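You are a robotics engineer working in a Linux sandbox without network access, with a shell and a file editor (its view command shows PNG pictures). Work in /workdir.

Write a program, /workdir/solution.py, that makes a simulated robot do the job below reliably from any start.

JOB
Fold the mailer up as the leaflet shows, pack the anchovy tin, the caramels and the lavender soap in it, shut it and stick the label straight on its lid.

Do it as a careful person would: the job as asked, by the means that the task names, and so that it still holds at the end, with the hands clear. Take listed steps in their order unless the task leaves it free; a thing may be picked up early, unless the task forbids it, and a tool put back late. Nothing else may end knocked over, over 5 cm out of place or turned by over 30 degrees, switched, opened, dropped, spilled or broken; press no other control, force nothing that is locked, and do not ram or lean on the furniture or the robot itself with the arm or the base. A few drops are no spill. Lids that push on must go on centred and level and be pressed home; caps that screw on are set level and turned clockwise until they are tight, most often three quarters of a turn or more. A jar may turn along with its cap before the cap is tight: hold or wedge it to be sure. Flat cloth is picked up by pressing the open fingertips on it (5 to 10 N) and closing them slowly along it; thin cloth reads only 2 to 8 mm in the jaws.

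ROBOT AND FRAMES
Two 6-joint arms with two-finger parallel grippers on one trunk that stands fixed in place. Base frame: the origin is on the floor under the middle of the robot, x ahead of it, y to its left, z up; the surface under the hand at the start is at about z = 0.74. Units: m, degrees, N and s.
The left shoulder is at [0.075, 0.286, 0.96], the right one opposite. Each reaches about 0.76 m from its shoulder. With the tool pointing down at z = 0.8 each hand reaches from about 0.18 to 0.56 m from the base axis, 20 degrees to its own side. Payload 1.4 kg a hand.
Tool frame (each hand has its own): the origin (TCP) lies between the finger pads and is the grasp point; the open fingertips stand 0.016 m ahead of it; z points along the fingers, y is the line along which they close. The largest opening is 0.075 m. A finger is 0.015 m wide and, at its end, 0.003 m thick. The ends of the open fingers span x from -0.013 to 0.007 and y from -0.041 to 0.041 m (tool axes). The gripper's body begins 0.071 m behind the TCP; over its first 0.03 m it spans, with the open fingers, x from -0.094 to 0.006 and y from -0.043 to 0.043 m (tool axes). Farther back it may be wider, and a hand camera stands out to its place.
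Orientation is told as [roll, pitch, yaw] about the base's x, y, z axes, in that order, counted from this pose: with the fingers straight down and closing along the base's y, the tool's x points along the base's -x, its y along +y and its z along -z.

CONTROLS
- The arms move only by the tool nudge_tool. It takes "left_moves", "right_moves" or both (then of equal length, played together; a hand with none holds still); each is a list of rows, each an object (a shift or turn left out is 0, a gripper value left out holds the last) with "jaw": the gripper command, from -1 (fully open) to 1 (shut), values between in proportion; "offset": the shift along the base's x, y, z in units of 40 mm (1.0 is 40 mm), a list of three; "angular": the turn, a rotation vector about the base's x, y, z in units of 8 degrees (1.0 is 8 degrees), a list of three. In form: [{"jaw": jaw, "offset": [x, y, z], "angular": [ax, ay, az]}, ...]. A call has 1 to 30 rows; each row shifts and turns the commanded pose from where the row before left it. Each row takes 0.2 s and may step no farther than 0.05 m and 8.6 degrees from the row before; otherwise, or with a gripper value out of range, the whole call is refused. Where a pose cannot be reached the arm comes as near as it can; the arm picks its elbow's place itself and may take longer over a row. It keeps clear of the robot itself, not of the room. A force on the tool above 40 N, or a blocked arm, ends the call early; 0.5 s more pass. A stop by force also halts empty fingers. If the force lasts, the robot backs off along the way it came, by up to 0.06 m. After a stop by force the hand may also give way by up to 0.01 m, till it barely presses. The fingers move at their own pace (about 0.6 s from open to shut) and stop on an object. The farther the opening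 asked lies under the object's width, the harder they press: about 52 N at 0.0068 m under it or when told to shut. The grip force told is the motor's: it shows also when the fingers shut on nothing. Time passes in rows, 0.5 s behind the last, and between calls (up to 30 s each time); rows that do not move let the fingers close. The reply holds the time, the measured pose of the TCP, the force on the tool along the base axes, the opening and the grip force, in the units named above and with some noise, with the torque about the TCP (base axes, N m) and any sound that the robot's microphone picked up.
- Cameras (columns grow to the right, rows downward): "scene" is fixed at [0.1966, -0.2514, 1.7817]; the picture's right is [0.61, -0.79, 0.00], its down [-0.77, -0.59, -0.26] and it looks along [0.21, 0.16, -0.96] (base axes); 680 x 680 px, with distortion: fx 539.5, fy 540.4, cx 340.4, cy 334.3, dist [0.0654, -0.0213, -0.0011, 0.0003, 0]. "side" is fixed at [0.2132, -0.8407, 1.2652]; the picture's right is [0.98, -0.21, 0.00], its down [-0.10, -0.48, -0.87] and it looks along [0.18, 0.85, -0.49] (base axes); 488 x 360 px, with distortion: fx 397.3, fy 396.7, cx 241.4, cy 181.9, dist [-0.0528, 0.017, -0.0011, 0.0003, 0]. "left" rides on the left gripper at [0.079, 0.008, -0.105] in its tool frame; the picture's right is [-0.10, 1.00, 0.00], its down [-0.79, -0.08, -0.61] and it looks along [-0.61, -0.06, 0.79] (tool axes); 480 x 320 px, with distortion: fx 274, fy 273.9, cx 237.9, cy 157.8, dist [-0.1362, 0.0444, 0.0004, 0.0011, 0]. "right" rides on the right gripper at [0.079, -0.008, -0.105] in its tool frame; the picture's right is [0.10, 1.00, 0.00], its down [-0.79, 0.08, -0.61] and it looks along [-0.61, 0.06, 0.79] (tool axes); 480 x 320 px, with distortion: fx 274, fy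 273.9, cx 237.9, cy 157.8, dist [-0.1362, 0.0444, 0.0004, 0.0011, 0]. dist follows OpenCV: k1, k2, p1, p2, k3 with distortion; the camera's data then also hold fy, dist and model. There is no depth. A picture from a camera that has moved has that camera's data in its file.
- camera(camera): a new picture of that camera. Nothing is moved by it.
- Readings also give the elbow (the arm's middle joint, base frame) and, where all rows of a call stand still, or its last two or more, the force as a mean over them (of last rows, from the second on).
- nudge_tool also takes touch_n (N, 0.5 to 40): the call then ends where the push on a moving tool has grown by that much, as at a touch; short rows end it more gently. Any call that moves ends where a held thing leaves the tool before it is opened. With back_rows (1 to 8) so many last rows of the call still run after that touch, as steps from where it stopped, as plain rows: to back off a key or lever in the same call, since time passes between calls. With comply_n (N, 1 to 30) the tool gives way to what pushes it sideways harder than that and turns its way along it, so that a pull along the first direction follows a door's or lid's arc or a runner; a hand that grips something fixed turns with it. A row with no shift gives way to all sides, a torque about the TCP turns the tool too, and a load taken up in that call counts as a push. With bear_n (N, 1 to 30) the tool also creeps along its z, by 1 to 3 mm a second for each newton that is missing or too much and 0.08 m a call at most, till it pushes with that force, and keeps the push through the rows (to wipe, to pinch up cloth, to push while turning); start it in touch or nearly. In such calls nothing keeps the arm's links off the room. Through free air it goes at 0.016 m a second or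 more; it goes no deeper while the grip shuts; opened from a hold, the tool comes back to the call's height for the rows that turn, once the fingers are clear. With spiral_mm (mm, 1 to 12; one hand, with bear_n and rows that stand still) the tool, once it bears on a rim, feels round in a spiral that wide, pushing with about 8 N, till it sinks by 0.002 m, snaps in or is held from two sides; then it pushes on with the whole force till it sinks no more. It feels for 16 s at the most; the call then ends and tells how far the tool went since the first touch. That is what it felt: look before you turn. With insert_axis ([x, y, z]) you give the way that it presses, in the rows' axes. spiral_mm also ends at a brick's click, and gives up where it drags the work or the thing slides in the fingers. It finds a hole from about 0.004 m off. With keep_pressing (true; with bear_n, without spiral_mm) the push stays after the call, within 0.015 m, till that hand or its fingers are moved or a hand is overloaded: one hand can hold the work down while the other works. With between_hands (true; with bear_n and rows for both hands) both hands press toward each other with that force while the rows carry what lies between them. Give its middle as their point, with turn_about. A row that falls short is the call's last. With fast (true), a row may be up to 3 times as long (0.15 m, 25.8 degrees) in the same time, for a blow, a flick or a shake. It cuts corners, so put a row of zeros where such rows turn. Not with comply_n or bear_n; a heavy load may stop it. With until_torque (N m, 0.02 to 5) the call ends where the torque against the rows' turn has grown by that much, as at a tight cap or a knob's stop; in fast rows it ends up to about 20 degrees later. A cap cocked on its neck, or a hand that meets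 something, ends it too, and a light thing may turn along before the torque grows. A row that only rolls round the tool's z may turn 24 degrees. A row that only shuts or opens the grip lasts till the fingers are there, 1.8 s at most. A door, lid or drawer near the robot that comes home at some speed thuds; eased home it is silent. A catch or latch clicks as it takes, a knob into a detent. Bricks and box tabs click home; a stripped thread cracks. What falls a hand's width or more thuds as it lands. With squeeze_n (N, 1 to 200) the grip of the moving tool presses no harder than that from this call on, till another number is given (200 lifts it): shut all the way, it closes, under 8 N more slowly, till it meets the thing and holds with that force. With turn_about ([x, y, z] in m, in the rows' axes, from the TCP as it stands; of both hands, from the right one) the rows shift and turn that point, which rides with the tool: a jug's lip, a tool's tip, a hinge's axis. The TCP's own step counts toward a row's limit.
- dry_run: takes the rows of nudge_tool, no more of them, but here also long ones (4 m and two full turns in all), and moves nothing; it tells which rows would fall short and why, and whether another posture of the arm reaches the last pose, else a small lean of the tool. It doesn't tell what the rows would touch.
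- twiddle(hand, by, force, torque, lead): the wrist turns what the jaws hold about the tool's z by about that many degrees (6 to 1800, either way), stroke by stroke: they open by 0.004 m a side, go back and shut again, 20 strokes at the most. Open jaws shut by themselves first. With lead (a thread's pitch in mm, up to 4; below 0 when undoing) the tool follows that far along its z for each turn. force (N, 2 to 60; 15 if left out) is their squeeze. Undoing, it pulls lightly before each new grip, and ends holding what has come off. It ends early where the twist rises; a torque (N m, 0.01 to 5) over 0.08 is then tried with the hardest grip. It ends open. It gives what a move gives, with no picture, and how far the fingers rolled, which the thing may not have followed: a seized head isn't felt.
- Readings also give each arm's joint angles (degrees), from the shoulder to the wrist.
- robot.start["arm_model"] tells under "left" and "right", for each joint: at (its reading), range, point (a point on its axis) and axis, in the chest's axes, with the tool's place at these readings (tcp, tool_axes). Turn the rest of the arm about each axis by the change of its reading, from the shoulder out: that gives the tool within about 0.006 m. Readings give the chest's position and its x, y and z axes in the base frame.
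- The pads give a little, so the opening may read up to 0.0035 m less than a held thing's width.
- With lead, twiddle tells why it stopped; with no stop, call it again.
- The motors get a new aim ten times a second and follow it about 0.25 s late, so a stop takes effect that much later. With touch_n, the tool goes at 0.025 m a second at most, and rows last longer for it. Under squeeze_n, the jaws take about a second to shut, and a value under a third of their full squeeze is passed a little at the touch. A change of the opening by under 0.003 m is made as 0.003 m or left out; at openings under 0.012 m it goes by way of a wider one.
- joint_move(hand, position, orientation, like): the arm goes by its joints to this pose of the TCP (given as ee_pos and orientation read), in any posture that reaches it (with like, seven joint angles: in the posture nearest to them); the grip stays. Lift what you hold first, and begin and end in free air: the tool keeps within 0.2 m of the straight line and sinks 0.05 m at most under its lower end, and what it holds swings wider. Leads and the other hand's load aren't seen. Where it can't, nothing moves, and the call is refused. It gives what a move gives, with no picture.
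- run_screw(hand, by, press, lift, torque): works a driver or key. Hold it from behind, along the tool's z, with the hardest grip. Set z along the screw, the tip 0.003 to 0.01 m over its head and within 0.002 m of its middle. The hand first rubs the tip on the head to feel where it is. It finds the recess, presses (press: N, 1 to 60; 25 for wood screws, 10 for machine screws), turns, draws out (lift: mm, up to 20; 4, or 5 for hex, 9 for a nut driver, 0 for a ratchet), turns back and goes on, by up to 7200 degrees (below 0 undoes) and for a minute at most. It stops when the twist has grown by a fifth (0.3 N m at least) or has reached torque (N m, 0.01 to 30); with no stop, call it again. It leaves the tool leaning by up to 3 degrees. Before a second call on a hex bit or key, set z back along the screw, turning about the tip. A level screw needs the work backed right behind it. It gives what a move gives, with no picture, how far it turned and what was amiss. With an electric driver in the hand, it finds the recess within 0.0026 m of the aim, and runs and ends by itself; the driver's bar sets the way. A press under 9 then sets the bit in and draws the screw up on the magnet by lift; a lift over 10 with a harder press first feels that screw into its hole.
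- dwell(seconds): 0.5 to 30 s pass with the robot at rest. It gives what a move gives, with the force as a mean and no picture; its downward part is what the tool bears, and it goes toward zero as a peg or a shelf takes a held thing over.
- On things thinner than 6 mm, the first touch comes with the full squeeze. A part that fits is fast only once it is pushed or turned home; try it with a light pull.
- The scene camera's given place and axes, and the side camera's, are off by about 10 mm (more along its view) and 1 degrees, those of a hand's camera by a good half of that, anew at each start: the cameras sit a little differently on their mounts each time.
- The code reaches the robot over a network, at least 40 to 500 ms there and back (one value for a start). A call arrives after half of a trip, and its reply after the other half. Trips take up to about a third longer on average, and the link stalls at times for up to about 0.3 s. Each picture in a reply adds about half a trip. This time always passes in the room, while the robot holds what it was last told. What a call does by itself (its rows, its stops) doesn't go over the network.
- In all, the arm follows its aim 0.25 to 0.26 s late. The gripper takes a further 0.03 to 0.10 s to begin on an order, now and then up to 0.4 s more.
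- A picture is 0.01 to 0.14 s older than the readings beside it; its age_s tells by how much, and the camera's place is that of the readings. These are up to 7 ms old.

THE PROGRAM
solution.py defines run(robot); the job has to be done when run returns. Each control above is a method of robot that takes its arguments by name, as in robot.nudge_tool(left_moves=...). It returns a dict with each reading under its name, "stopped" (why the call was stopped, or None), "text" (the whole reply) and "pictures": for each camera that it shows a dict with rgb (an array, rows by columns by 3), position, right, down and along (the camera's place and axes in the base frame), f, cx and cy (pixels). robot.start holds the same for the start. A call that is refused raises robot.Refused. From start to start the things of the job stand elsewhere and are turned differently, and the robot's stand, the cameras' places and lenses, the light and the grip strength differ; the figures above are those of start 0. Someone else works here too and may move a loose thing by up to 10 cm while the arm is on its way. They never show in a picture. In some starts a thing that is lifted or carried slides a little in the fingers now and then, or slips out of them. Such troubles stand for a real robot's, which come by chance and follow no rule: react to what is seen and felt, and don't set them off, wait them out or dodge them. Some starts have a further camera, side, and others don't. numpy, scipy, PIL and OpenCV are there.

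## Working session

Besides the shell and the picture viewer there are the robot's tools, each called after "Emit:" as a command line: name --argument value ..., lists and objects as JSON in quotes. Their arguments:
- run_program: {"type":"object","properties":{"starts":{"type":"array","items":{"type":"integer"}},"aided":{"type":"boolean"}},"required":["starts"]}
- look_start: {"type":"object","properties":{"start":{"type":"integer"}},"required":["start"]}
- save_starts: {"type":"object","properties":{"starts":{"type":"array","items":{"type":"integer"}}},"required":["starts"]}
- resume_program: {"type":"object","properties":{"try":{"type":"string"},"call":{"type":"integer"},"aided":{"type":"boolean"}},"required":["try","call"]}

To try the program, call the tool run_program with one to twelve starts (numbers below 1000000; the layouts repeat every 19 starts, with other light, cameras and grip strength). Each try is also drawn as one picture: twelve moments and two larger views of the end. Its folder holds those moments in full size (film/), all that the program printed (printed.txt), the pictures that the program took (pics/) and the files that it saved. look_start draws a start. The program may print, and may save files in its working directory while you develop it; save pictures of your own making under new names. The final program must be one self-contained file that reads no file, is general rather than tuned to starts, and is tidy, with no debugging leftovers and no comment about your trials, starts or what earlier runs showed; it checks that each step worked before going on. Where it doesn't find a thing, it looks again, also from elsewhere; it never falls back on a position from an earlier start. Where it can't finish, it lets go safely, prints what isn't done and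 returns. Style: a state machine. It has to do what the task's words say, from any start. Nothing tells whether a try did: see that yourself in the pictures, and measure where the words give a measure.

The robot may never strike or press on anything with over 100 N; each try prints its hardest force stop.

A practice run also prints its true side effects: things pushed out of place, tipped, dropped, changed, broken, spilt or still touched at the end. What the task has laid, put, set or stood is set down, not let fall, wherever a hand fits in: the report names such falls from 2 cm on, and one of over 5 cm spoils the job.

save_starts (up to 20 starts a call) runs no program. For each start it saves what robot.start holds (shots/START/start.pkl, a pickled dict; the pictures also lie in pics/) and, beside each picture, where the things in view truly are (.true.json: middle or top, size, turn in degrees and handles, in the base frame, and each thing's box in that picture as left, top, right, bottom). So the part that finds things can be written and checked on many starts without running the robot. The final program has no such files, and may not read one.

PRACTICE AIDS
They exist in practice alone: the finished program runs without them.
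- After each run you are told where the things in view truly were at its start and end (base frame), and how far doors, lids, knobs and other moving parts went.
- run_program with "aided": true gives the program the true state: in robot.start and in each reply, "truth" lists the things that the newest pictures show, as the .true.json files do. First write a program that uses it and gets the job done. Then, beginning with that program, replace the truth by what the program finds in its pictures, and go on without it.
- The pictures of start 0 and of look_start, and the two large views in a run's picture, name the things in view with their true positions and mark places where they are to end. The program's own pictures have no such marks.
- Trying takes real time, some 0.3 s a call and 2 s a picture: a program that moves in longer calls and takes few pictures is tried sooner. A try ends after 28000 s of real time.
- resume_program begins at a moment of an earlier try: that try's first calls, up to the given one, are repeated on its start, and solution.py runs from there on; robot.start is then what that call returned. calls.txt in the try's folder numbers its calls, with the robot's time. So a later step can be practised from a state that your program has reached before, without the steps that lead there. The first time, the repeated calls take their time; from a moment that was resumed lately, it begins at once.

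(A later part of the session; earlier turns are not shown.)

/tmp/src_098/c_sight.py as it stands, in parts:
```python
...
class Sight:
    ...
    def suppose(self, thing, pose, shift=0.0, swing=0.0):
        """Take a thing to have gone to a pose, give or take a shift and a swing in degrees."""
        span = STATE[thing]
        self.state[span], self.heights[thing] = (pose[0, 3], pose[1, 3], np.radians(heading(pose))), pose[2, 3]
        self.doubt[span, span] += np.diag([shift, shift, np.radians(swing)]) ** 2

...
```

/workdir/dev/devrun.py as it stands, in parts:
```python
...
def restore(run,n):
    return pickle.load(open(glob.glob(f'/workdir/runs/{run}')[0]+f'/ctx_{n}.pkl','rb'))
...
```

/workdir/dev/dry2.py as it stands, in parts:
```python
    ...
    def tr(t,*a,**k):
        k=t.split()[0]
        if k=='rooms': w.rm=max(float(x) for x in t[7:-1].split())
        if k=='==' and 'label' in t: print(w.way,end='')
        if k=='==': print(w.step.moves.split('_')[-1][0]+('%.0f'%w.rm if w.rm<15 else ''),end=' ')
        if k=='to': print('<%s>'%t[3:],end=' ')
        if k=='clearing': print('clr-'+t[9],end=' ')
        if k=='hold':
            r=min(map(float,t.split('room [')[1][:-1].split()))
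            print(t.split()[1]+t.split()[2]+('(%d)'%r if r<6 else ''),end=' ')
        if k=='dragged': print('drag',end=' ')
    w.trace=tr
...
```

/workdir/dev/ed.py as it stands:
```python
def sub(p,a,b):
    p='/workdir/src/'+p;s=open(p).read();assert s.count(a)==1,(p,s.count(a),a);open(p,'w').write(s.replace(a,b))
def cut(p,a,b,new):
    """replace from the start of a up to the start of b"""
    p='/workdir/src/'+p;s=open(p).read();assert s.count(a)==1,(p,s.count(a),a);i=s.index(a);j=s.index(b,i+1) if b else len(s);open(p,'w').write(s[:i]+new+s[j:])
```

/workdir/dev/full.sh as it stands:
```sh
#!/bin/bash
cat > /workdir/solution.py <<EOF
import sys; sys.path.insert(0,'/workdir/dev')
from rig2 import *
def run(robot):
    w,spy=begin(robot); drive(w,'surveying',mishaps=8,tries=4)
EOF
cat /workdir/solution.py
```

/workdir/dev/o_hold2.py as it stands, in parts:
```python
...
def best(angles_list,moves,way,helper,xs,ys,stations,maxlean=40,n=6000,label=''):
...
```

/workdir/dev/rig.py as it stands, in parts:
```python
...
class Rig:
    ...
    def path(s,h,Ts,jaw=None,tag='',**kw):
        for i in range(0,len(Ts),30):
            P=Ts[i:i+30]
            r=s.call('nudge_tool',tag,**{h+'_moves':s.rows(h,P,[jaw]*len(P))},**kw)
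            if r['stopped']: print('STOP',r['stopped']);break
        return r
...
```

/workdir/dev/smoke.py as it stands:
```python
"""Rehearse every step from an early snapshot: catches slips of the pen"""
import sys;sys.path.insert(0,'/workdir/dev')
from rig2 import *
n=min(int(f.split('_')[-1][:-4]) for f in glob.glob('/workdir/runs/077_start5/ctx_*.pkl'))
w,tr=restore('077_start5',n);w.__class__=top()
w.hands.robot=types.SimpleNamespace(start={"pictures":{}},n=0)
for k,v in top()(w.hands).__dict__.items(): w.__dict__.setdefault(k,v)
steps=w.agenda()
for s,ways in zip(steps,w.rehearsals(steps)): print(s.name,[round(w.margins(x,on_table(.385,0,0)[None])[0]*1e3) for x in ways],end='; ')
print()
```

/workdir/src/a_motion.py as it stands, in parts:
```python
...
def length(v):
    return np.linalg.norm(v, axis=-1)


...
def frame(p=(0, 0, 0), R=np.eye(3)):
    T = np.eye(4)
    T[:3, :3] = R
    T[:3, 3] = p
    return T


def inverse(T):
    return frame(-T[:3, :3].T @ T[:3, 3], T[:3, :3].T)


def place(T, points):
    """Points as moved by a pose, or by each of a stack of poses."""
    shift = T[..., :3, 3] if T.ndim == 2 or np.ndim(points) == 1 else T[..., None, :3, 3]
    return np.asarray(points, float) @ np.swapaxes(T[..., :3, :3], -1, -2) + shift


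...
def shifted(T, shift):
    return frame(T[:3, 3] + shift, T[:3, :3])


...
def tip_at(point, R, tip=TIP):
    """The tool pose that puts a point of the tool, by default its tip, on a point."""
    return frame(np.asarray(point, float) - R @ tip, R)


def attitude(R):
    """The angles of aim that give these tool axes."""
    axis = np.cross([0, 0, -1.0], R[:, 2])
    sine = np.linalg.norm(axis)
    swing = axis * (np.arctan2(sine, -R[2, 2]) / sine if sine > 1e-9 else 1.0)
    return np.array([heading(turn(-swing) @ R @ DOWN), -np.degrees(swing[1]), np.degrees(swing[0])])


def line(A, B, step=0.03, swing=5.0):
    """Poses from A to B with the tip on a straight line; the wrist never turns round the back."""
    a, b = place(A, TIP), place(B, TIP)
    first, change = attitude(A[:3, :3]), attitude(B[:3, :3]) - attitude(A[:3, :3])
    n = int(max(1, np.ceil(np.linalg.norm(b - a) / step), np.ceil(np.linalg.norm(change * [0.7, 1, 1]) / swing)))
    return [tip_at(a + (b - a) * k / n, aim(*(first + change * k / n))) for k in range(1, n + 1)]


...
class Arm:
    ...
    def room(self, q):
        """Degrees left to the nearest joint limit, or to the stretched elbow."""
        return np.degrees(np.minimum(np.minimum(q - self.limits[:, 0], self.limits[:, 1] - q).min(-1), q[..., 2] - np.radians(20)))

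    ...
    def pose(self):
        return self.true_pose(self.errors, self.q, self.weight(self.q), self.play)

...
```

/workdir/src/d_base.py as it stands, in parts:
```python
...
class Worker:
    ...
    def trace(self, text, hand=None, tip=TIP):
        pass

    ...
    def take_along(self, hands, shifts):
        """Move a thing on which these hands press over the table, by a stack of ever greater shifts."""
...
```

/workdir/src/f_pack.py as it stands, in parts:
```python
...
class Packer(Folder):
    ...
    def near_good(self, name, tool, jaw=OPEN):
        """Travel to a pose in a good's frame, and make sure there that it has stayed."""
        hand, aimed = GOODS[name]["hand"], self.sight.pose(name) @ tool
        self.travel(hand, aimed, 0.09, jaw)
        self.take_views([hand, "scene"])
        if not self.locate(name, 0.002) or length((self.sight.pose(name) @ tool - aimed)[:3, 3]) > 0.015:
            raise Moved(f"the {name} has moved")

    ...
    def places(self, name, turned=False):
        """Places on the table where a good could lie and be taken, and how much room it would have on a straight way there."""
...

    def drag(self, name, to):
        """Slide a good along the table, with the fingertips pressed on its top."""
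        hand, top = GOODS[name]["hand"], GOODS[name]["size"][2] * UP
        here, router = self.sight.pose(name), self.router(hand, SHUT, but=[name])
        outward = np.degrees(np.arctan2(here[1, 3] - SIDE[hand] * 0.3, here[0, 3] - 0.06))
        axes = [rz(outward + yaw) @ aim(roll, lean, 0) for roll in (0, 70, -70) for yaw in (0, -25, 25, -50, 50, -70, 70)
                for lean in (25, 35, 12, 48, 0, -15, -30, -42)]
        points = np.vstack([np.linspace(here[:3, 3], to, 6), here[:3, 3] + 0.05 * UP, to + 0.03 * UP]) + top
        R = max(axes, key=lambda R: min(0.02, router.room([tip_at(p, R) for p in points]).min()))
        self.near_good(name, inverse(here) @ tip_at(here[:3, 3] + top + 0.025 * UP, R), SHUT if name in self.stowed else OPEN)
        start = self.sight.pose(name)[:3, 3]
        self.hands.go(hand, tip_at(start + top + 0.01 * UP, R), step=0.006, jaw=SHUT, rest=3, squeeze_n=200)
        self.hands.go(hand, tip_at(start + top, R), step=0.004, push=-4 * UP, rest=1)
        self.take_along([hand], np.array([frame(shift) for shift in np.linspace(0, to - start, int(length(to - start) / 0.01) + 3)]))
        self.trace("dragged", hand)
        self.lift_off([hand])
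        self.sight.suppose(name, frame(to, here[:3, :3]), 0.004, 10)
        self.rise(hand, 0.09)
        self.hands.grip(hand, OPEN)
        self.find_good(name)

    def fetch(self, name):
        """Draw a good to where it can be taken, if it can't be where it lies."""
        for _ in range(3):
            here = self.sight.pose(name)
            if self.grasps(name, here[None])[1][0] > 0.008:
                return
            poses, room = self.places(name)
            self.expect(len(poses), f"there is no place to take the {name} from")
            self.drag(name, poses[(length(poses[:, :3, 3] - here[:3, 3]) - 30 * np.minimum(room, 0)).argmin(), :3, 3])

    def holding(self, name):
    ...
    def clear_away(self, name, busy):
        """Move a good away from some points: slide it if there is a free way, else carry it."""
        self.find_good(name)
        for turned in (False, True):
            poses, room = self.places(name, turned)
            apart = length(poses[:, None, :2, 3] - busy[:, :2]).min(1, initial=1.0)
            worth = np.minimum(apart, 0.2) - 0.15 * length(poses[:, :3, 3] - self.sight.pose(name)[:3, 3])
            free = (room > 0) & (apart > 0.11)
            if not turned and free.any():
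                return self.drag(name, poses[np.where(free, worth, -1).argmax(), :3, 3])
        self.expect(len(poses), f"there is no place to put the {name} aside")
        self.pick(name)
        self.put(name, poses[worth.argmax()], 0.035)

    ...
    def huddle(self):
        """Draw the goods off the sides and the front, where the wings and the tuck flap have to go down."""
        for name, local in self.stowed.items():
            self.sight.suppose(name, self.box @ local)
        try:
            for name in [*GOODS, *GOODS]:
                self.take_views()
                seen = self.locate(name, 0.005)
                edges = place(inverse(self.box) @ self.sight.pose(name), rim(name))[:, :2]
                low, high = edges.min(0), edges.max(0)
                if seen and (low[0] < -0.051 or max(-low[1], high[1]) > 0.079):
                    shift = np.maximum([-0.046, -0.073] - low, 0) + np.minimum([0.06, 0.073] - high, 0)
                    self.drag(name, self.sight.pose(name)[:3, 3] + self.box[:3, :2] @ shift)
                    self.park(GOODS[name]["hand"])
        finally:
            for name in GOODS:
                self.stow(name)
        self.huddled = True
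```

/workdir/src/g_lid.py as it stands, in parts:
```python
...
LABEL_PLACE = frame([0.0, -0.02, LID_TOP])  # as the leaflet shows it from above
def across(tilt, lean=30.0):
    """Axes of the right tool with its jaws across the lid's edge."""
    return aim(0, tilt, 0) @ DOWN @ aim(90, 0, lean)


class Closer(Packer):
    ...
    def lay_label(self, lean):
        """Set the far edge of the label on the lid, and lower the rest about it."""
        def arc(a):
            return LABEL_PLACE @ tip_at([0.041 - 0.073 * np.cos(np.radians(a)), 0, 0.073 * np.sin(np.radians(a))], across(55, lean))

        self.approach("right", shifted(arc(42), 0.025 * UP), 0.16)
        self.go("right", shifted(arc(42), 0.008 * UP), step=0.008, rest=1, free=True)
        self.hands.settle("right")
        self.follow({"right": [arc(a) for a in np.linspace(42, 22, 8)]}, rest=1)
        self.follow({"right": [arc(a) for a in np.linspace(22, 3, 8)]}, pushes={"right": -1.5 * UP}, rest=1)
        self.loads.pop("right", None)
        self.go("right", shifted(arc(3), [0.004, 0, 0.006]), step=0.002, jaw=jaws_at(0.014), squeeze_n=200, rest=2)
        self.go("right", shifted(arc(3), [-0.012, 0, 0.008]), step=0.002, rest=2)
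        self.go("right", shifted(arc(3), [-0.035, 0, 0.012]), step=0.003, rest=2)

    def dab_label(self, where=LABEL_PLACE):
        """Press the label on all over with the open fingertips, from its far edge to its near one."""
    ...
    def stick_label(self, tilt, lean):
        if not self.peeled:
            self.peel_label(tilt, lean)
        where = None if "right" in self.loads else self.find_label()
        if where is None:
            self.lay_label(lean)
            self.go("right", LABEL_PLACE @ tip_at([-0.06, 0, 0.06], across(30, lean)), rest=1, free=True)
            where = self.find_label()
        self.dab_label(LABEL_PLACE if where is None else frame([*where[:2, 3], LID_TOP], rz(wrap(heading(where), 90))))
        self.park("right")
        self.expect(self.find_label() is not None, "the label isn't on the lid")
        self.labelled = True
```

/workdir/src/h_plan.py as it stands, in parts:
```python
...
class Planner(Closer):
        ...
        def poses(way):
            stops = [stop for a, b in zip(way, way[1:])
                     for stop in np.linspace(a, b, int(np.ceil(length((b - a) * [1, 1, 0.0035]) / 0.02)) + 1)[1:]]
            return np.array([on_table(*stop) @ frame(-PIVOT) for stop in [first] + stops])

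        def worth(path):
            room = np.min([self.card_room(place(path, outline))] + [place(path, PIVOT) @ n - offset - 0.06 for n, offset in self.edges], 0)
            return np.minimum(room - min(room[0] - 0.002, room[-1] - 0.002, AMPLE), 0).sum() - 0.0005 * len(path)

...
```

View /tmp/v.png

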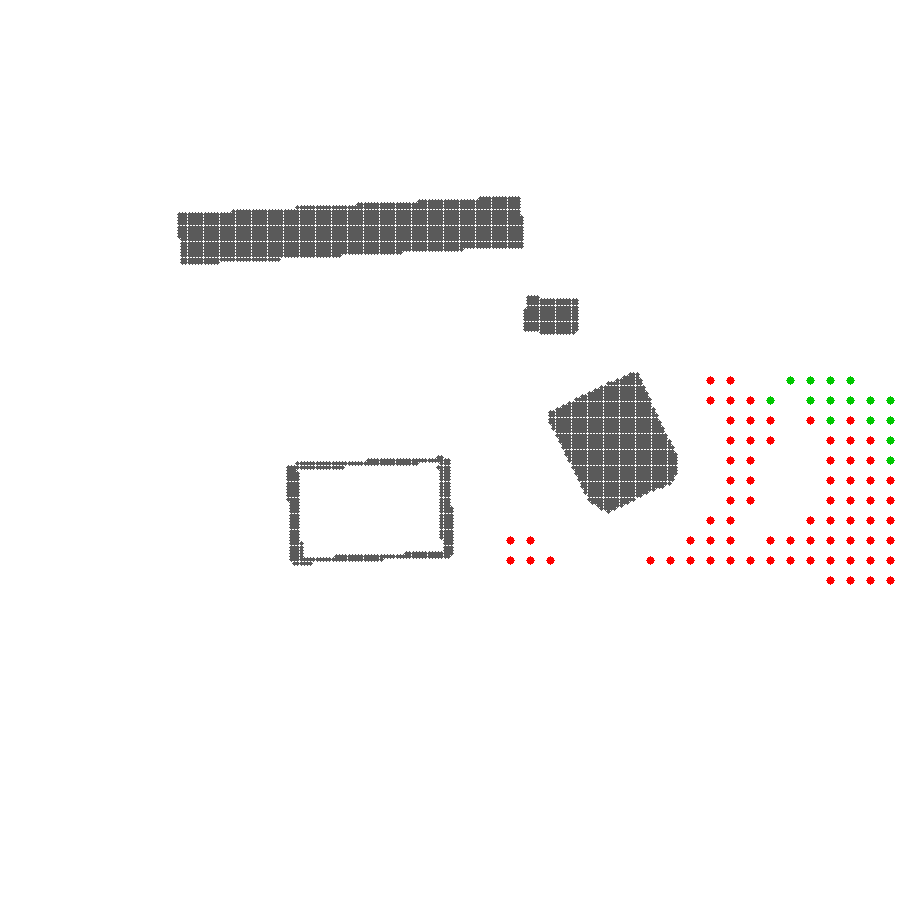

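```bash
cd /workdir/dev; sleep 420; cat /tmp/all19.txt /tmp/a.txt /tmp/b.txt | sort -u | cut -c1-400
```

```text
L0 [417.2 -56.7] 1: <[390.  80.] 0 in 8> clr-a drag clr-c drag r0 l0 l0 r0 w b b f e e e e s s s s p p p h w w t9 <[380. -50.] 8 in 8> l0(3) r0(3) r0(3) l0(3) l (40, -45)l 714 calls 31s
L1 [276.9 174.4] -14: <[345. 190.] 32 in 11> clr-a drag r3 l0 l0 r14 l0 r0 w8 b b12 <[405. 220.] 12 in 6> l13 r1 f e e <[335. -30.] -8 in 21> clr-l drag l1 r6 l1 r1 l1 r1 l1 r1 e e <[390. 190.] -8 in 14> r1 l1 l1 r1 l1 r1 s s s <[360.  30.] -8 in 9> l45 r6(-6) l45 r6(-6) s14 p p p h w w t9 l <[395.  60.] -8 in 4> l36 r36 (50, -15)l 841 calls 65s
L10 [382.6 159. ] 3: <[395. 130.] 12 in 4> r2 l0 w b <[385.   0.] 0 in 9> clr-l drag l0 r0 l0 r0 b f e e e e s s s s p p p h w w t l (50, -15)l 691 calls 41s
L11 [367.9 108.4] 52: <[380. 100.] 36 in 5> clr-c drag r0 l0 w b <[400. -40.] -8 in 13> l13 r0 l0 r0 b f e e e <[385.   0.] -4 in 4> r1 l1 e s s s s p p p h w w t l (50, 0)l 708 calls 48s
L12 [380.   52.3] -15: w b b clr-a drag f7 <[385.   0.] 0 in 5> l1 r1 e e e e s s s s p p p h w w t l (50, 0)l 665 calls 33s
L13 [409.5  95.7] 126: <[380. 110.] 36 in 19> l0 r0 l0 r0 l0 r0 l0 r0 w b <[390. -20.] -4 in 17> clr-l drag l13 r0 l0 r0 l0 r0 b f e e e e s s s s p p p h w w t l (50, -15)l13 736 calls 41s
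L14 [398.1  75.4] -17: w <[380. 140.] 0 in 6> clr-a drag l0 r0 b b f e e e e12 s s s s11 p p drag p h w <[390.   0.] -4 in 9> l2 r1(4) l2 r0(5) w t l (50, -15)l 700 calls 41s
L15 [460.5  16.9] -96: <[400.  30.] 0 in 19> clr-c drag r0 l0 r0 l0 l0 r0 w b b f e e e e14 s s s s p p p h w w t <[390.   0.] -4 in 3> l0(3) r0(3) l (50, -15)l 704 calls 32s
L16 [413.7 114.9] 67: <[395.   0.] 4 in 15> r0 l0 l0 r0 l0 r0 w b b clr-l drag f e e <[375.   0.] -16 in 5> l1 r1 e <[395. -10.] 0 in 4> l1 r1 e s s s s p drag p p h w w t l (50, -15)l 726 calls 53s
L17 [383.7 -45.1] 37: w b <[390. -10.] 0 in 8> r0 l1 r0 l0 b f e e e e s s s s p p p h w w t l (50, -15)l 664 calls 39s
L18 [396.7 132.3] -10: <[390. 100.] 4 in 4> r8 l0 w b b f e <[380. 140.] 0 in 3> l1 r1 e e e s s s s14 p p p drag h w w6 <[410. -60.] 4 in 11> l2(5) r5(3) l0(5) r12(0) t l (50, -45)l7   !! the right hand can't reach [ 0.3 -0.1  0.9] ['stick_label', 'go', 'go', 'follow', 'plan']
L2 [342.1 135.5] 36: <[385.  10.] 0 in 12> clr-a drag clr-l drag l0 r0 l0 r0 w b b f e e <[365. -10.] -20 in 6> l1 r1 e <[385.  10.] -4 in 5> r1 l1 e s s s s p p p h w w t l (50, -15)l 719 calls 44s
L3 [393.  -42.7] 148: <[390.  40.] 44 in 21> clr-a drag clr-c drag r0 l0 r0 l0 l0 r0 l0 r0 w <[385.  10.] 0 in 10> l13 r3 l0 r0 b b f e e e e s s s s p p p drag h w w t l (50, -15)l 745 calls 40s
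L4 [266.7  39.7] -9: <[345. 210.] 36 in 21> clr-a drag clr-c drag r0 l0 l3 r48 l0 r3 l0 r0 w10 b <[380. 120.] 0 in 10> l13 r3 l1 r0 b f e e e e s s s s14 p p p drag h w w13 <[410. -30.] -4 in 9> l2(5) r0(5) l2(5) r10(0) t l (50, -30)l 772 calls 48s
L5 [388.5 -56.9] -12: <[380.   0.] 0 in 5> clr-a drag r0 l0 w14 b b f e e e e s s s s p p drag p h w w t l (50, -30)l 674 calls 32s
L6 [476.1 120.2] 6: <[455.  70.] 12 in 4> r0 l0 w b <[390. -10.] 0 in 7> l0 r0 b f e e e e s s s s p p drag p h w w t l (50, -15)l 678 calls 41s
L7 [387.6  73.1] -3: <[380. 130.] -28 in 6> r8 l0 w <[375. 190.] 0 in 8> clr-a drag l0 r1 l0 r0 b b f e e e9 <[370. 170.] 4 in 3> l1 r1 e s s s <[390. 100.] 4 in 5> l45 r0(5) s14 p p drag p drag h w w <[385.  10.] -8 in 7> l2(5) r5(3) l2(5) r5(3) t l <[425. -20.] 16 in 6> l36 r36 (50, -45)l 780 calls 63s
L8 [407.5  66.6] -28: <[400.  10.] 0 in 8> l0 r0 l0 r0 w b b f e e <[370. -10.] -20 in 6> l1 r1 e <[385.   0.] 0 in 5> r1 l1 e s s s s p p p h w w t l (50, -15)l13 694 calls 46s
TROUBLE the right hand can't reach [ 0.3 -0.1  0.9] ['stick_label', 'go'] 680 calls 39s
```

```bash
cd /workdir/dev; cat /tmp/a.txt | grep L9 | cut -c1-300; cat > /tmp/e5.py <<'P'
from ed import *
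cut('f_pack.py','''    def drag(self, name, to):''','''        self.near_good(name, inverse(here)''','''    def dragging(self, name, spots):
        """The first of some spots to which the hand has a free way with a good, or else the best, and its axes on the way."""
        hand, here, top = GOODS[name]["hand"], self.sight.pose(name)[:3, 3], GOODS[name]["size"][2] * UP
        router, outward = self.router(hand, SHUT, but=[name]), np.degrees(np.arctan2(here[1] - SIDE[hand] * 0.3, here[0] - 0.06))
        axes = [rz(outward + yaw) @ aim(roll, lean, 0) for roll in (0, 70, -70) for yaw in (0, -25, 25, -50, 50, -70, 70)
                for lean in (25, 35, 12, 48, 0, -15, -30, -42)]
        ways = []
        for to in spots:
            points = np.vstack([np.linspace(here, to, int(length(to - here) / 0.02) + 2), here + 0.05 * UP, to + 0.03 * UP]) + top
            rooms = np.minimum([router.room([tip_at(p, R) for p in points]).min() for R in axes], 0.022)
            ways.append((rooms.max(), to, axes[rooms.argmax()]))
            if rooms.max() > 0.014:
                break
        self.trace(f"drag {len(ways)} of {len(spots)} room {max(way[0] for way in ways) * 1e3:.0f}")
        return max(ways, key=lambda way: way[0])[1:]

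    def drag(self, name, spots):
        """Slide a good along the table to one of some spots, with the fingertips pressed on its top."""
        hand, here, top = GOODS[name]["hand"], self.sight.pose(name), GOODS[name]["size"][2] * UP
        to, R = self.dragging(name, spots)
''')
sub('f_pack.py','''            self.drag(name, poses[(length(poses[:, :3, 3] - here[:3, 3]) - 30 * np.minimum(room, 0)).argmin(), :3, 3])
''','''            costs = length(poses[:, :3, 3] - here[:3, 3]) - 30 * np.minimum(room, 0) - 6 * np.minimum(room, 0.012)
            self.drag(name, poses[costs.argsort()[:12:2], :3, 3])
''')
sub('f_pack.py','''                return self.drag(name, poses[np.where(free, worth, -1).argmax(), :3, 3])
''','''                return self.drag(name, poses[free][(-worth[free]).argsort()[:32:4], :3, 3])
''')
sub('f_pack.py','''self.drag(name, self.sight.pose(name)[:3, 3] + self.box[:3, :2] @ shift)''','''self.drag(name, [self.sight.pose(name)[:3, 3] + self.box[:3, :2] @ shift])''')
sub('g_lid.py','''            self.go("right", LABEL_PLACE @ tip_at([-0.06, 0, 0.06], across(30, lean)), rest=1, free=True)
''','')
sub('g_lid.py','''        self.go("right", shifted(arc(3), [-0.035, 0, 0.012]), step=0.003, rest=2)
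''','''        self.go("right", shifted(arc(3), [-0.035, 0, 0.012]), step=0.003, rest=2)
        self.go("right", LABEL_PLACE @ tip_at([-0.06, 0, 0.06], across(35, max(lean, -20))), rest=1, free=True)
''')
P
PYTHONPATH=. python /tmp/e5.py; sed -i "s/        if k=='dragged': print('drag',end=' ')/        if k=='drag': print('drag%s(%s)'%(t.split()[1],t.split()[-1]),end=' ')/" dry2.py; export OMP_NUM_THREADS=1 OPENBLAS_NUM_THREADS=1; (python dry2.py 4 7 1 5 > /tmp/a.txt 2>&1 &  python dry2.py 18 0 16 3 > /tmp/b.txt 2>&1; wait); cat /tmp/a.txt /tmp/b.txt | cut -c1-420
```

```text
L9 [387.6  44.5] -26: w b b <[390.  40.] -8 in 5> clr-a drag l1 r1 f e e e <[390. -10.] 0 in 4> l1 r1 e s s s s p p drag p h w w t l (50, -15)l 689 calls 53s
L4 [266.7  39.7] -9: <[345. 210.] 36 in 21> clr-a drag1(22) clr-c drag1(22) r0 l0 l3 r48 l0 r3 l0 r0 w10 b <[380. 120.] 0 in 10> l13 r3 l1 r0 b f e e e e s s s s14 p p p drag1(22) h w w13 <[410. -30.] -4 in 9> l2(5) r0(5) l2(5) r10(0) t l (50, -30)l 772 calls 45s
L7 [387.6  73.1] -3: <[380. 130.] -28 in 6> r8 l0 w <[375. 190.] 0 in 8> clr-a drag1(22) l0 r1 l0 r0 b b f e e e9 <[370. 170.] 4 in 3> l1 r1 e s s s <[390. 100.] 4 in 5> l45 r0(5) s14 p p drag1(22) p drag6(3) h w w <[385.  10.] -8 in 7> l2(5) r5(3) l2(5) r5(3) t l <[425. -20.] 16 in 6> l36 r36 (50, -45)l 780 calls 66s
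L1 [276.9 174.4] -14: <[345. 190.] 32 in 11> clr-a drag1(22) r3 l0 l0 r14 l0 r0 w8 b b12 <[405. 220.] 12 in 6> l13 r1 f e e <[335. -30.] -8 in 21> clr-l drag1(22) l1 r6 l1 r1 l1 r1 l1 r1 e e <[390. 190.] -8 in 14> r1 l1 l1 r1 l1 r1 s s s <[360.  30.] -8 in 9> l45 r6(-6) l45 r6(-6) s14 p p p h w w t9 l <[395.  60.] -8 in 4> l36 r36 (50, -15)l 841 calls 70s
L5 [388.5 -56.9] -12: <[380.   0.] 0 in 5> clr-a drag1(22) r0 l0 w14 b b f e e e e s s s s p p drag1(22) p h w w t l (50, -30)l 674 calls 28s
L18 [396.7 132.3] -10: <[390. 100.] 4 in 4> r8 l0 w b b f e <[380. 140.] 0 in 3> l1 r1 e e e s s s s14 p p p drag1(22) h w w6 <[410. -60.] 4 in 11> l2(5) r5(3) l0(5) r12(0) t l (50, -45)l7 704 calls 39s
L0 [417.2 -56.7] 1: <[390.  80.] 0 in 8> clr-a drag1(22) clr-c drag1(22) r0 l0 l0 r0 w b b f e e e e s s s s p p p h w w t9 <[380. -50.] 8 in 8> l0(3) r0(3) r0(3) l0(3) l (40, -45)l 714 calls 32s
L16 [413.7 114.9] 67: <[395.   0.] 4 in 15> r0 l0 l0 r0 l0 r0 w b b clr-l drag1(22) f e e <[375.   0.] -16 in 5> l1 r1 e <[395. -10.] 0 in 4> l1 r1 e s s s s p drag1(22) p p h w w t l (50, -15)l 726 calls 47s
L3 [393.  -42.7] 148: <[390.  40.] 44 in 21> clr-a drag1(22) clr-c drag1(22) r0 l0 r0 l0 l0 r0 l0 r0 w <[385.  10.] 0 in 10> l13 r3 l0 r0 b b f e e e e s s s s p p p drag1(22) h w w t l (50, -15)l 745 calls 46s
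```

```bash
cd /workdir/dev; cat > /tmp/t7.py <<'P'
import sys;sys.path.insert(0,'/workdir/dev')
from rig2 import *
w,tr=restore('098_start7',987);w.__class__=top();w.views=[]
w.trace=lambda *a,**k:print(*a[:1],end=' ')
name='lavender soap';here=w.sight.pose(name)
poses,room=w.places(name)
costs = length(poses[:, :3, 3] - here[:3, 3]) - 30 * np.minimum(room, 0) - 6 * np.minimum(room, 0.012)
for i in costs.argsort()[:20]:
    t0=time.time();to,R=w.dragging(name,[poses[i,:3,3]]);print(to[:2]*1e3,round(room[i]*1e3),attitude(R),'%.1fs'%(time.time()-t0))
P
python /tmp/t7.py
```

```text
drag 1 of 1 room 4 [ 525. -425.] 8 [-27.3  25.7  23.7] 0.5s
drag 1 of 1 room 5 [ 525. -450.] 11 [-52.3  23.8   7.6] 0.5s
drag 1 of 1 room 7 [ 525. -475.] 18 [-52.3  23.8   7.6] 0.5s
drag 1 of 1 room 3 [ 500. -400.] 1 [67.7 13.3 32.4] 0.4s
drag 1 of 1 room 3 [ 500. -475.] 10 [-27.3  25.7  23.7] 0.5s
drag 1 of 1 room 7 [ 525. -500.] 15 [-52.3  23.8   7.6] 0.5s
drag 1 of 1 room 3 [ 500. -450.] 3 [-27.3  25.7  23.7] 0.5s
drag 1 of 1 room 3 [ 525. -350.] -3 [67.7 13.3 32.4] 0.4s
drag 1 of 1 room 4 [ 500. -500.] 6 [-27.3  25.7  23.7] 0.5s
drag 1 of 1 room 3 [ 525. -325.] -4 [67.7 13.3 32.4] 0.4s
drag 1 of 1 room 3 [ 475. -475.] 2 [67.7 13.3 32.4] 0.6s
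drag 1 of 1 room 4 [ 500. -525.] 9 [-27.3  25.7  23.7] 0.6s
drag 1 of 1 room 6 [ 500. -550.] 13 [-52.3  23.8   7.6] 0.6s
drag 1 of 1 room 3 [ 475. -550.] 9 [-27.3  25.7  23.7] 0.6s
drag 1 of 1 room 5 [ 500. -575.] 18 [-52.3  23.8   7.6] 0.6s
drag 1 of 1 room 2 [ 475. -575.] 13 [-52.3  23.8   7.6] 0.6s
drag 1 of 1 room 3 [ 475. -525.] 1 [67.7 13.3 32.4] 0.6s
drag 1 of 1 room 3 [ 475. -450.] -2 [67.7 13.3 32.4] 0.5s
drag 1 of 1 room 3 [ 475. -600.] 12 [-52.3  23.8   7.6] 0.7s
drag 1 of 1 room 2 [ 450. -575.] 8 [-27.3  25.7  23.7] 0.7s
```

```bash
cd /workdir/dev; cat > /tmp/e6.py <<'P'
from ed import *
cut('f_pack.py','''    def dragging(self, name, spots):''','''        self.trace("dragged", hand)''','''    def dragging(self, name, spots):
        """The tool poses that take a good to the first of some spots to which the hand has a free way, or else to the best."""
        hand, here, top = GOODS[name]["hand"], self.sight.pose(name)[:3, 3], GOODS[name]["size"][2] * UP
        router, outward = self.router(hand, SHUT, but=[name]), np.degrees(np.arctan2(here[1] - SIDE[hand] * 0.3, here[0] - 0.06))
        leans = [(lean, lean) for lean in (25, 35, 12, 48, 0, -15, -30, -42)] + [(35, 10), (35, -15), (25, -10), (48, 10), (-30, 10)]
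        ways = []
        for to in spots:
            points = np.linspace(here, to, int(length(to - here) / 0.015) + 3) + top
            paths = np.array([[tip_at(p, rz(outward + yaw) @ aim(roll, lean, 0)) for p, lean in zip(points, np.linspace(*ends, len(points)))]
                              for roll in (0, 70, -70) for yaw in (0, -25, 25, -50, 50, -70, 70) for ends in leans])
            rooms = [min(0.022, router.room([*path, shifted(path[0], 0.05 * UP), shifted(path[-1], 0.03 * UP)]).min()) for path in paths]
            ways.append((max(rooms), paths[np.argmax(rooms)]))
            if max(rooms) > 0.014:
                break
        self.trace(f"drag {len(ways)} of {len(spots)} room {max(way[0] for way in ways) * 1e3:.0f}")
        return max(ways, key=lambda way: way[0])[1]

    def drag(self, name, spots):
        """Slide a good along the table to one of some spots, with the fingertips pressed on its top."""
        hand, here, path = GOODS[name]["hand"], self.sight.pose(name), self.dragging(name, spots)
        self.near_good(name, inverse(here) @ shifted(path[0], 0.025 * UP), SHUT if name in self.stowed else OPEN)
        start = shifted(path[0], self.sight.pose(name)[:3, 3] - here[:3, 3])
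        self.hands.go(hand, shifted(start, 0.01 * UP), step=0.006, jaw=SHUT, rest=3, squeeze_n=200)
        self.hands.go(hand, start, step=0.004, push=-4 * UP, rest=1)
        path = [start] + [T for A, B in zip([start, *path[1:]], path[1:]) for T in line(A, B, 0.008)]
        self.take_along([hand], np.array(path) @ inverse(start))
''')
sub('f_pack.py','''        self.sight.suppose(name, frame(to, here[:3, :3]), 0.004, 10)''','''        self.sight.suppose(name, frame([*place(path[-1], TIP)[:2], here[2, 3]], here[:3, :3]), 0.004, 10)''')
P
PYTHONPATH=. python /tmp/e6.py; sed -i 's/to,R=w.dragging(name,\[poses\[i,:3,3\]\]);print(to\[:2\]\*1e3,round(room\[i\]\*1e3),attitude(R)/p=w.dragging(name,[poses[i,:3,3]]);print(poses[i,:2,3]*1e3,round(room[i]*1e3),attitude(p[0][:3,:3]),attitude(p[-1][:3,:3])/; s/\[:20\]/[:8]/' /tmp/t7.py; python /tmp/t7.py
```

```text
drag 1 of 1 room 11 [ 525. -425.] 8 [67.7 18.2 44.4] [67.7  3.8  9.3] 1.4s
drag 1 of 1 room 11 [ 525. -450.] 11 [67.7 18.2 44.4] [67.7  3.8  9.3] 1.5s
drag 1 of 1 room 10 [ 525. -475.] 18 [67.7 18.2 44.4] [67.7  3.8  9.3] 1.6s
drag 1 of 1 room 6 [ 500. -400.] 1 [-27.3  25.7  23.7] [-27.3   7.4   6.8] 1.3s
drag 1 of 1 room 9 [ 500. -475.] 10 [67.7 18.2 44.4] [67.7  3.8  9.3] 1.5s
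drag 1 of 1 room 6 [ 525. -500.] 15 [-27.3  25.7  23.7] [-27.3  25.7  23.7] 1.6s
drag 1 of 1 room 8 [ 500. -450.] 3 [67.7 18.2 44.4] [67.7  3.8  9.3] 1.5s
drag 1 of 1 room 7 [ 525. -350.] -3 [67.7 18.2 44.4] [67.7  3.8  9.3] 1.1s
```

```bash
cd /workdir/dev; python smoke.py | cut -c1-200; sed -i 's/mishaps=8,tries=4/mishaps=8,tries=5/' full.sh; bash full.sh; rm -rf /tmp/src_099; cp -r ../src /tmp/src_099
```

```text
crease the front and back walls [8, 8]; raise the back wall [51, 33]; stand the back wall up [56, 42]; stand the front wall up [36, 28]; fold the right front ear in [34]; fold the left front ear in [3
import sys; sys.path.insert(0,'/workdir/dev')
from rig2 import *
def run(robot):
    w,spy=begin(robot); drive(w,'surveying',mishaps=8,tries=5)
```

Emit:
run_program --starts '[20,23,32,25,33,34,36,19,21,24,27,30]' --aided true

```text
start 20: the program ran to its end; ended at 2459 s after 1725 calls; force stops 3, the hardest at 44 N; side effects: none; picture: runs/099_start20/film.png
truly, at the start (base frame, m): mailer middle [0.272, 0.178, 0.741], turned -104.0 degrees; anchovy tin middle [0.459, 0.404, 0.749], turned -3.0 degrees; mailer inside top [0.275, 0.177, 0.743], turned -104.0 degrees; caramels middle [0.498, 0.548, 0.749], turned -111.0 degrees; lavender soap middle [0.343, -0.112, 0.749], turned -152.0 degrees; label middle [0.464, -0.121, 0.815], turned -120.0 degrees; mailer right wall top middle [0.232, 0.018, 0.741], turned to 0.0 degrees (shut 90.0, open 0.0); mailer right inner wall middle [0.223, -0.015, 0.741], turned to 0.0 degrees (shut 90.0, open 0.0); mailer right outer wall middle [0.24, 0.052, 0.741], turned to -0.0 degrees (shut 90.0, open 0.0); mailer right back ear middle [0.329, 0.039, 0.741], turned to 0.0 degrees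 (shut 90.0, open 0.0); mailer right front ear middle [0.156, 0.082, 0.741], turned to -0.0 degrees (shut 90.0, open 0.0); mailer right lid wing middle [0.42, 0.028, 0.741], turned to 0.0 degrees (shut 90.0, open 0.0); mailer back wall middle [0.36, 0.156, 0.741], turned to -0.0 degrees (shut 90.0, open 0.0); mailer front wall middle [0.184, 0.2, 0.741], turned to 0.0 degrees (shut 90.0, open 0.0); mailer lid middle [0.446, 0.135, 0.741], turned to -0.0 degrees (shut 90.0, open 0.0); label feeder middle [0.496, -0.139, 0.777], turned -120.0 degrees
truly, at the end (base frame, m): label middle [0.346, 0.038, 0.804], turned -108.0 degrees; mailer right wall top middle [0.326, -0.031, 0.804], turned to 92.7 degrees (shut 90.0, open 0.0); mailer left wall top middle [0.384, 0.15, 0.804], turned to 93.3 degrees (shut 90.0, open 0.0); mailer right outer wall middle [0.325, -0.035, 0.773], turned to 89.6 degrees (shut 90.0, open 0.0); mailer right lid wing middle [0.329, -0.024, 0.779], turned to 89.0 degrees (shut 90.0, open 0.0); mailer right inner wall middle [0.327, -0.028, 0.773], turned to 86.6 degrees (shut 90.0, open 0.0); mailer left outer wall middle [0.385, 0.153, 0.773], turned to 89.6 degrees (shut 90.0, open 0.0); mailer left lid wing middle [0.382, 0.142, 0.779], turned to 90.2 degrees (shut 90.0, open 0.0); mailer left inner wall middle [0.383, 0.146, 0.773], turned to 86.0 degrees (shut 90.0, open 0.0); label feeder middle [0.496, -0.139, 0.777], turned -120.0 degrees; mailer front wall middle [0.299, 0.078, 0.773], turned to 89.3 degrees (shut 90.0, open 0.0); mailer tuck flap middle [0.301, 0.077, 0.772], turned to 88.4 degrees (shut 90.0, open 0.0); mailer lid middle [0.355, 0.059, 0.802], turned to 91.2 degrees (shut 90.0, open 0.0); mailer back wall middle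 [0.411, 0.041, 0.773], turned to 91.1 degrees (shut 90.0, open 0.0)
truly, parts that move: mailer right wall top turns from 90 (shut) to 0 (open) degrees: 0 at the start, -0.1 to 94 on the way, 92.7 at the end; mailer right inner wall turns from 90 (shut) to 0 (open) degrees: 0 at the start, 0 to 110.6 on the way, 86.6 at the end; mailer right outer wall turns from 90 (shut) to 0 (open) degrees: -0 at the start, -0 to 90.4 on the way, 89.6 at the end; mailer right back ear turns from 90 (shut) to 0 (open) degrees: 0 at the start, -21.5 to 135.9 on the way, 89.5 at the end; mailer right front ear turns from 90 (shut) to 0 (open) degrees: -0 at the start, -27.9 to 141.9 on the way, 89.5 at the end; mailer right lid wing turns from 90 (shut) to 0 (open) degrees: 0 at the start, 0 to 148.6 on the way, 89 at the end; mailer back wall turns from 90 (shut) to 0 (open) degrees: -0 at the start, -0 to 99.2 on the way, 91.1 at the end; mailer front wall turns from 90 (shut) to 0 (open) degrees: 0 at the start, -0.3 to 146.8 on the way, 89.3 at the end

start 23: the program ran to its end; ended at 912 s after 550 calls; force stops 0; side effects: none; picture: runs/099_start23/film.png
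truly, at the start (base frame, m): mailer middle [0.262, 0.04, 0.741], turned -99.0 degrees; anchovy tin middle [0.199, 0.458, 0.749], turned -31.0 degrees; mailer inside top [0.266, 0.039, 0.743], turned -99.0 degrees; caramels middle [0.388, 0.367, 0.749], turned 9.0 degrees; lavender soap middle [0.271, -0.293, 0.749], turned 42.0 degrees; label middle [0.389, -0.264, 0.815], turned -83.0 degrees; mailer left outer wall middle [0.283, 0.168, 0.741], turned to -0.0 degrees (shut 90.0, open 0.0); mailer left wall top middle [0.289, 0.202, 0.741], turned to 0.0 degrees (shut 90.0, open 0.0); label feeder middle [0.426, -0.26, 0.777], turned -83.0 degrees; mailer left inner wall middle [0.295, 0.236, 0.741], turned to 0.0 degrees (shut 90.0, open 0.0); mailer left back ear middle [0.37, 0.145, 0.741], turned to 0.0 degrees (shut 90.0, open 0.0); mailer left front ear middle [0.194, 0.174, 0.741], turned to -0.0 degrees (shut 90.0, open 0.0); mailer back wall middle [0.352, 0.025, 0.741], turned to -0.0 degrees (shut 90.0, open 0.0); mailer front wall middle [0.173, 0.055, 0.741], turned to 0.0 degrees (shut 90.0, open 0.0); mailer left lid wing middle [0.458, 0.119, 0.741], turned to 0.0 degrees (shut 90.0, open 0.0); mailer lid middle [0.439, 0.011, 0.741], turned to -0.0 degrees (shut 90.0, open 0.0)
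truly, at the end (base frame, m): mailer middle [0.366, 0.208, 0.742], turned -53.0 degrees; anchovy tin middle [0.282, 0.584, 0.749], turned -30.0 degrees; mailer inside top [0.369, 0.211, 0.743], turned -53.0 degrees; caramels middle [0.504, 0.622, 0.749], turned 9.0 degrees; lavender soap middle [0.271, -0.293, 0.749], turned 42.0 degrees; label middle [0.389, -0.264, 0.815], turned -83.0 degrees; mailer left lid wing middle [0.426, 0.394, 0.807], turned to 0.1 degrees (shut 90.0, open 0.0); mailer left back ear middle [0.359, 0.356, 0.758], turned to 0.0 degrees (shut 90.0, open 0.0); mailer left inner wall middle [0.244, 0.367, 0.743], turned to -0.0 degrees (shut 90.0, open 0.0); mailer left wall top middle [0.265, 0.339, 0.742], turned to 0.0 degrees (shut 90.0, open 0.0); mailer right front ear middle [0.369, 0.058, 0.742], turned to 0.0 degrees (shut 90.0, open 0.0); mailer left outer wall middle [0.286, 0.312, 0.742], turned to 0.6 degrees (shut 90.0, open 0.0); mailer front wall middle [0.294, 0.154, 0.742], turned to 0.0 degrees (shut 90.0, open 0.0); mailer lid middle [0.493, 0.306, 0.806], turned to 0.3 degrees (shut 90.0, open 0.0); mailer right wall top middle [0.466, 0.078, 0.742], turned to 0.3 degrees (shut 90.0, open 0.0); mailer right inner wall middle [0.487, 0.05, 0.743], turned to 0.1 degrees (shut 90.0, open 0.0)
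truly, parts that move: mailer left outer wall turns from 90 (shut) to 0 (open) degrees: -0 at the start, -0 to 3.2 on the way, 0.6 at the end; mailer left wall top turns from 90 (shut) to 0 (open) degrees: 0 at the start, 0 to 0.1 on the way, 0 at the end; mailer left inner wall turns from 90 (shut) to 0 (open) degrees: 0 at the start, 0 to 0 on the way, -0 at the end; mailer left back ear turns from 90 (shut) to 0 (open) degrees: 0 at the start, -1.9 to 1.3 on the way, 0 at the end; mailer left front ear turns from 90 (shut) to 0 (open) degrees: -0 at the start, -0 to -0 on the way, 0 at the end; mailer back wall turns from 90 (shut) to 0 (open) degrees: -0 at the start, -0 to 69.2 on the way, 32.3 at the end; mailer front wall turns from 90 (shut) to 0 (open) degrees: 0 at the start, 0 to 11.5 on the way, 0 at the end; mailer left lid wing turns from 90 (shut) to 0 (open) degrees: 0 at the start, 0 to 0.1 on the way, 0.1 at the end

start 32: the program ran to its end; ended at 1728 s after 1245 calls; force stops 0; side effects: none; picture: runs/099_start32/film.png
truly, at the start (base frame, m): mailer middle [0.41, 0.092, 0.741], turned 36.0 degrees; anchovy tin middle [0.361, 0.457, 0.749], turned 150.0 degrees; mailer inside top [0.408, 0.096, 0.743], turned 36.0 degrees; caramels middle [0.493, 0.484, 0.749], turned 135.0 degrees; lavender soap middle [0.268, -0.131, 0.749], turned 137.0 degrees; label middle [0.583, -0.142, 0.815], turned -89.0 degrees; mailer tuck flap middle [0.254, 0.306, 0.741], turned to -0.0 degrees (shut 90.0, open 0.0); mailer right lid wing middle [0.393, 0.303, 0.741], turned to 0.0 degrees (shut 90.0, open 0.0); mailer lid middle [0.304, 0.237, 0.741], turned to -0.0 degrees (shut 90.0, open 0.0); mailer left front ear middle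 [0.365, -0.051, 0.741], turned to -0.0 degrees (shut 90.0, open 0.0); mailer left lid wing middle [0.215, 0.173, 0.741], turned to 0.0 degrees (shut 90.0, open 0.0); mailer left inner wall middle [0.249, -0.025, 0.741], turned to 0.0 degrees (shut 90.0, open 0.0); mailer right back ear middle [0.456, 0.236, 0.741], turned to 0.0 degrees (shut 90.0, open 0.0); mailer left wall top middle [0.277, -0.005, 0.741], turned to 0.0 degrees (shut 90.0, open 0.0); label feeder middle [0.62, -0.141, 0.777], turned -89.0 degrees; mailer back wall middle [0.357, 0.166, 0.741], turned to -0.0 degrees (shut 90.0, open 0.0)
truly, at the end (base frame, m): label middle [0.396, -0.056, 0.804], turned -90.0 degrees; mailer right wall top middle [0.394, -0.129, 0.804], turned to 93.0 degrees (shut 90.0, open 0.0); mailer left wall top middle [0.395, 0.061, 0.804], turned to 92.8 degrees (shut 90.0, open 0.0); mailer right outer wall middle [0.394, -0.133, 0.773], turned to 89.6 degrees (shut 90.0, open 0.0); mailer left outer wall middle [0.395, 0.064, 0.773], turned to 89.6 degrees (shut 90.0, open 0.0); mailer right inner wall middle [0.394, -0.126, 0.773], turned to 86.3 degrees (shut 90.0, open 0.0); mailer right lid wing middle [0.395, -0.12, 0.779], turned to 92.0 degrees (shut 90.0, open 0.0); mailer left inner wall middle [0.395, 0.057, 0.773], turned to 86.5 degrees (shut 90.0, open 0.0); mailer left lid wing middle [0.396, 0.052, 0.779], turned to 91.5 degrees (shut 90.0, open 0.0); mailer lid middle [0.395, -0.034, 0.802], turned to 91.2 degrees (shut 90.0, open 0.0); mailer front wall middle [0.335, -0.034, 0.773], turned to 89.3 degrees (shut 90.0, open 0.0); mailer tuck flap middle [0.338, -0.034, 0.772], turned to 88.4 degrees (shut 90.0, open 0.0); mailer back wall middle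 [0.453, -0.034, 0.773], turned to 91.1 degrees (shut 90.0, open 0.0); label feeder middle [0.62, -0.141, 0.777], turned -89.0 degrees
truly, parts that move: mailer tuck flap turns from 90 (shut) to 0 (open) degrees: -0 at the start, -2.2 to 115.7 on the way, 88.4 at the end; mailer right lid wing turns from 90 (shut) to 0 (open) degrees: 0 at the start, 0 to 154.9 on the way, 92 at the end; mailer lid turns from 90 (shut) to 0 (open) degrees: -0 at the start, -16 to 91.2 on the way, 91.2 at the end; mailer left front ear turns from 90 (shut) to 0 (open) degrees: -0 at the start, -55.4 to 140.5 on the way, 89.5 at the end; mailer left lid wing turns from 90 (shut) to 0 (open) degrees: 0 at the start, -5.3 to 154 on the way, 91.5 at the end; mailer left inner wall turns from 90 (shut) to 0 (open) degrees: 0 at the start, 0 to 109.2 on the way, 86.5 at the end; mailer right back ear turns from 90 (shut) to 0 (open) degrees: 0 at the start, -30.7 to 137.1 on the way, 89.5 at the end; mailer left wall top turns from 90 (shut) to 0 (open) degrees: 0 at the start, 0 to 94 on the way, 92.8 at the end

start 25: the program ran to its end; ended at 1850 s after 1133 calls; force stops 0; side effects: none; picture: runs/099_start25/film.png
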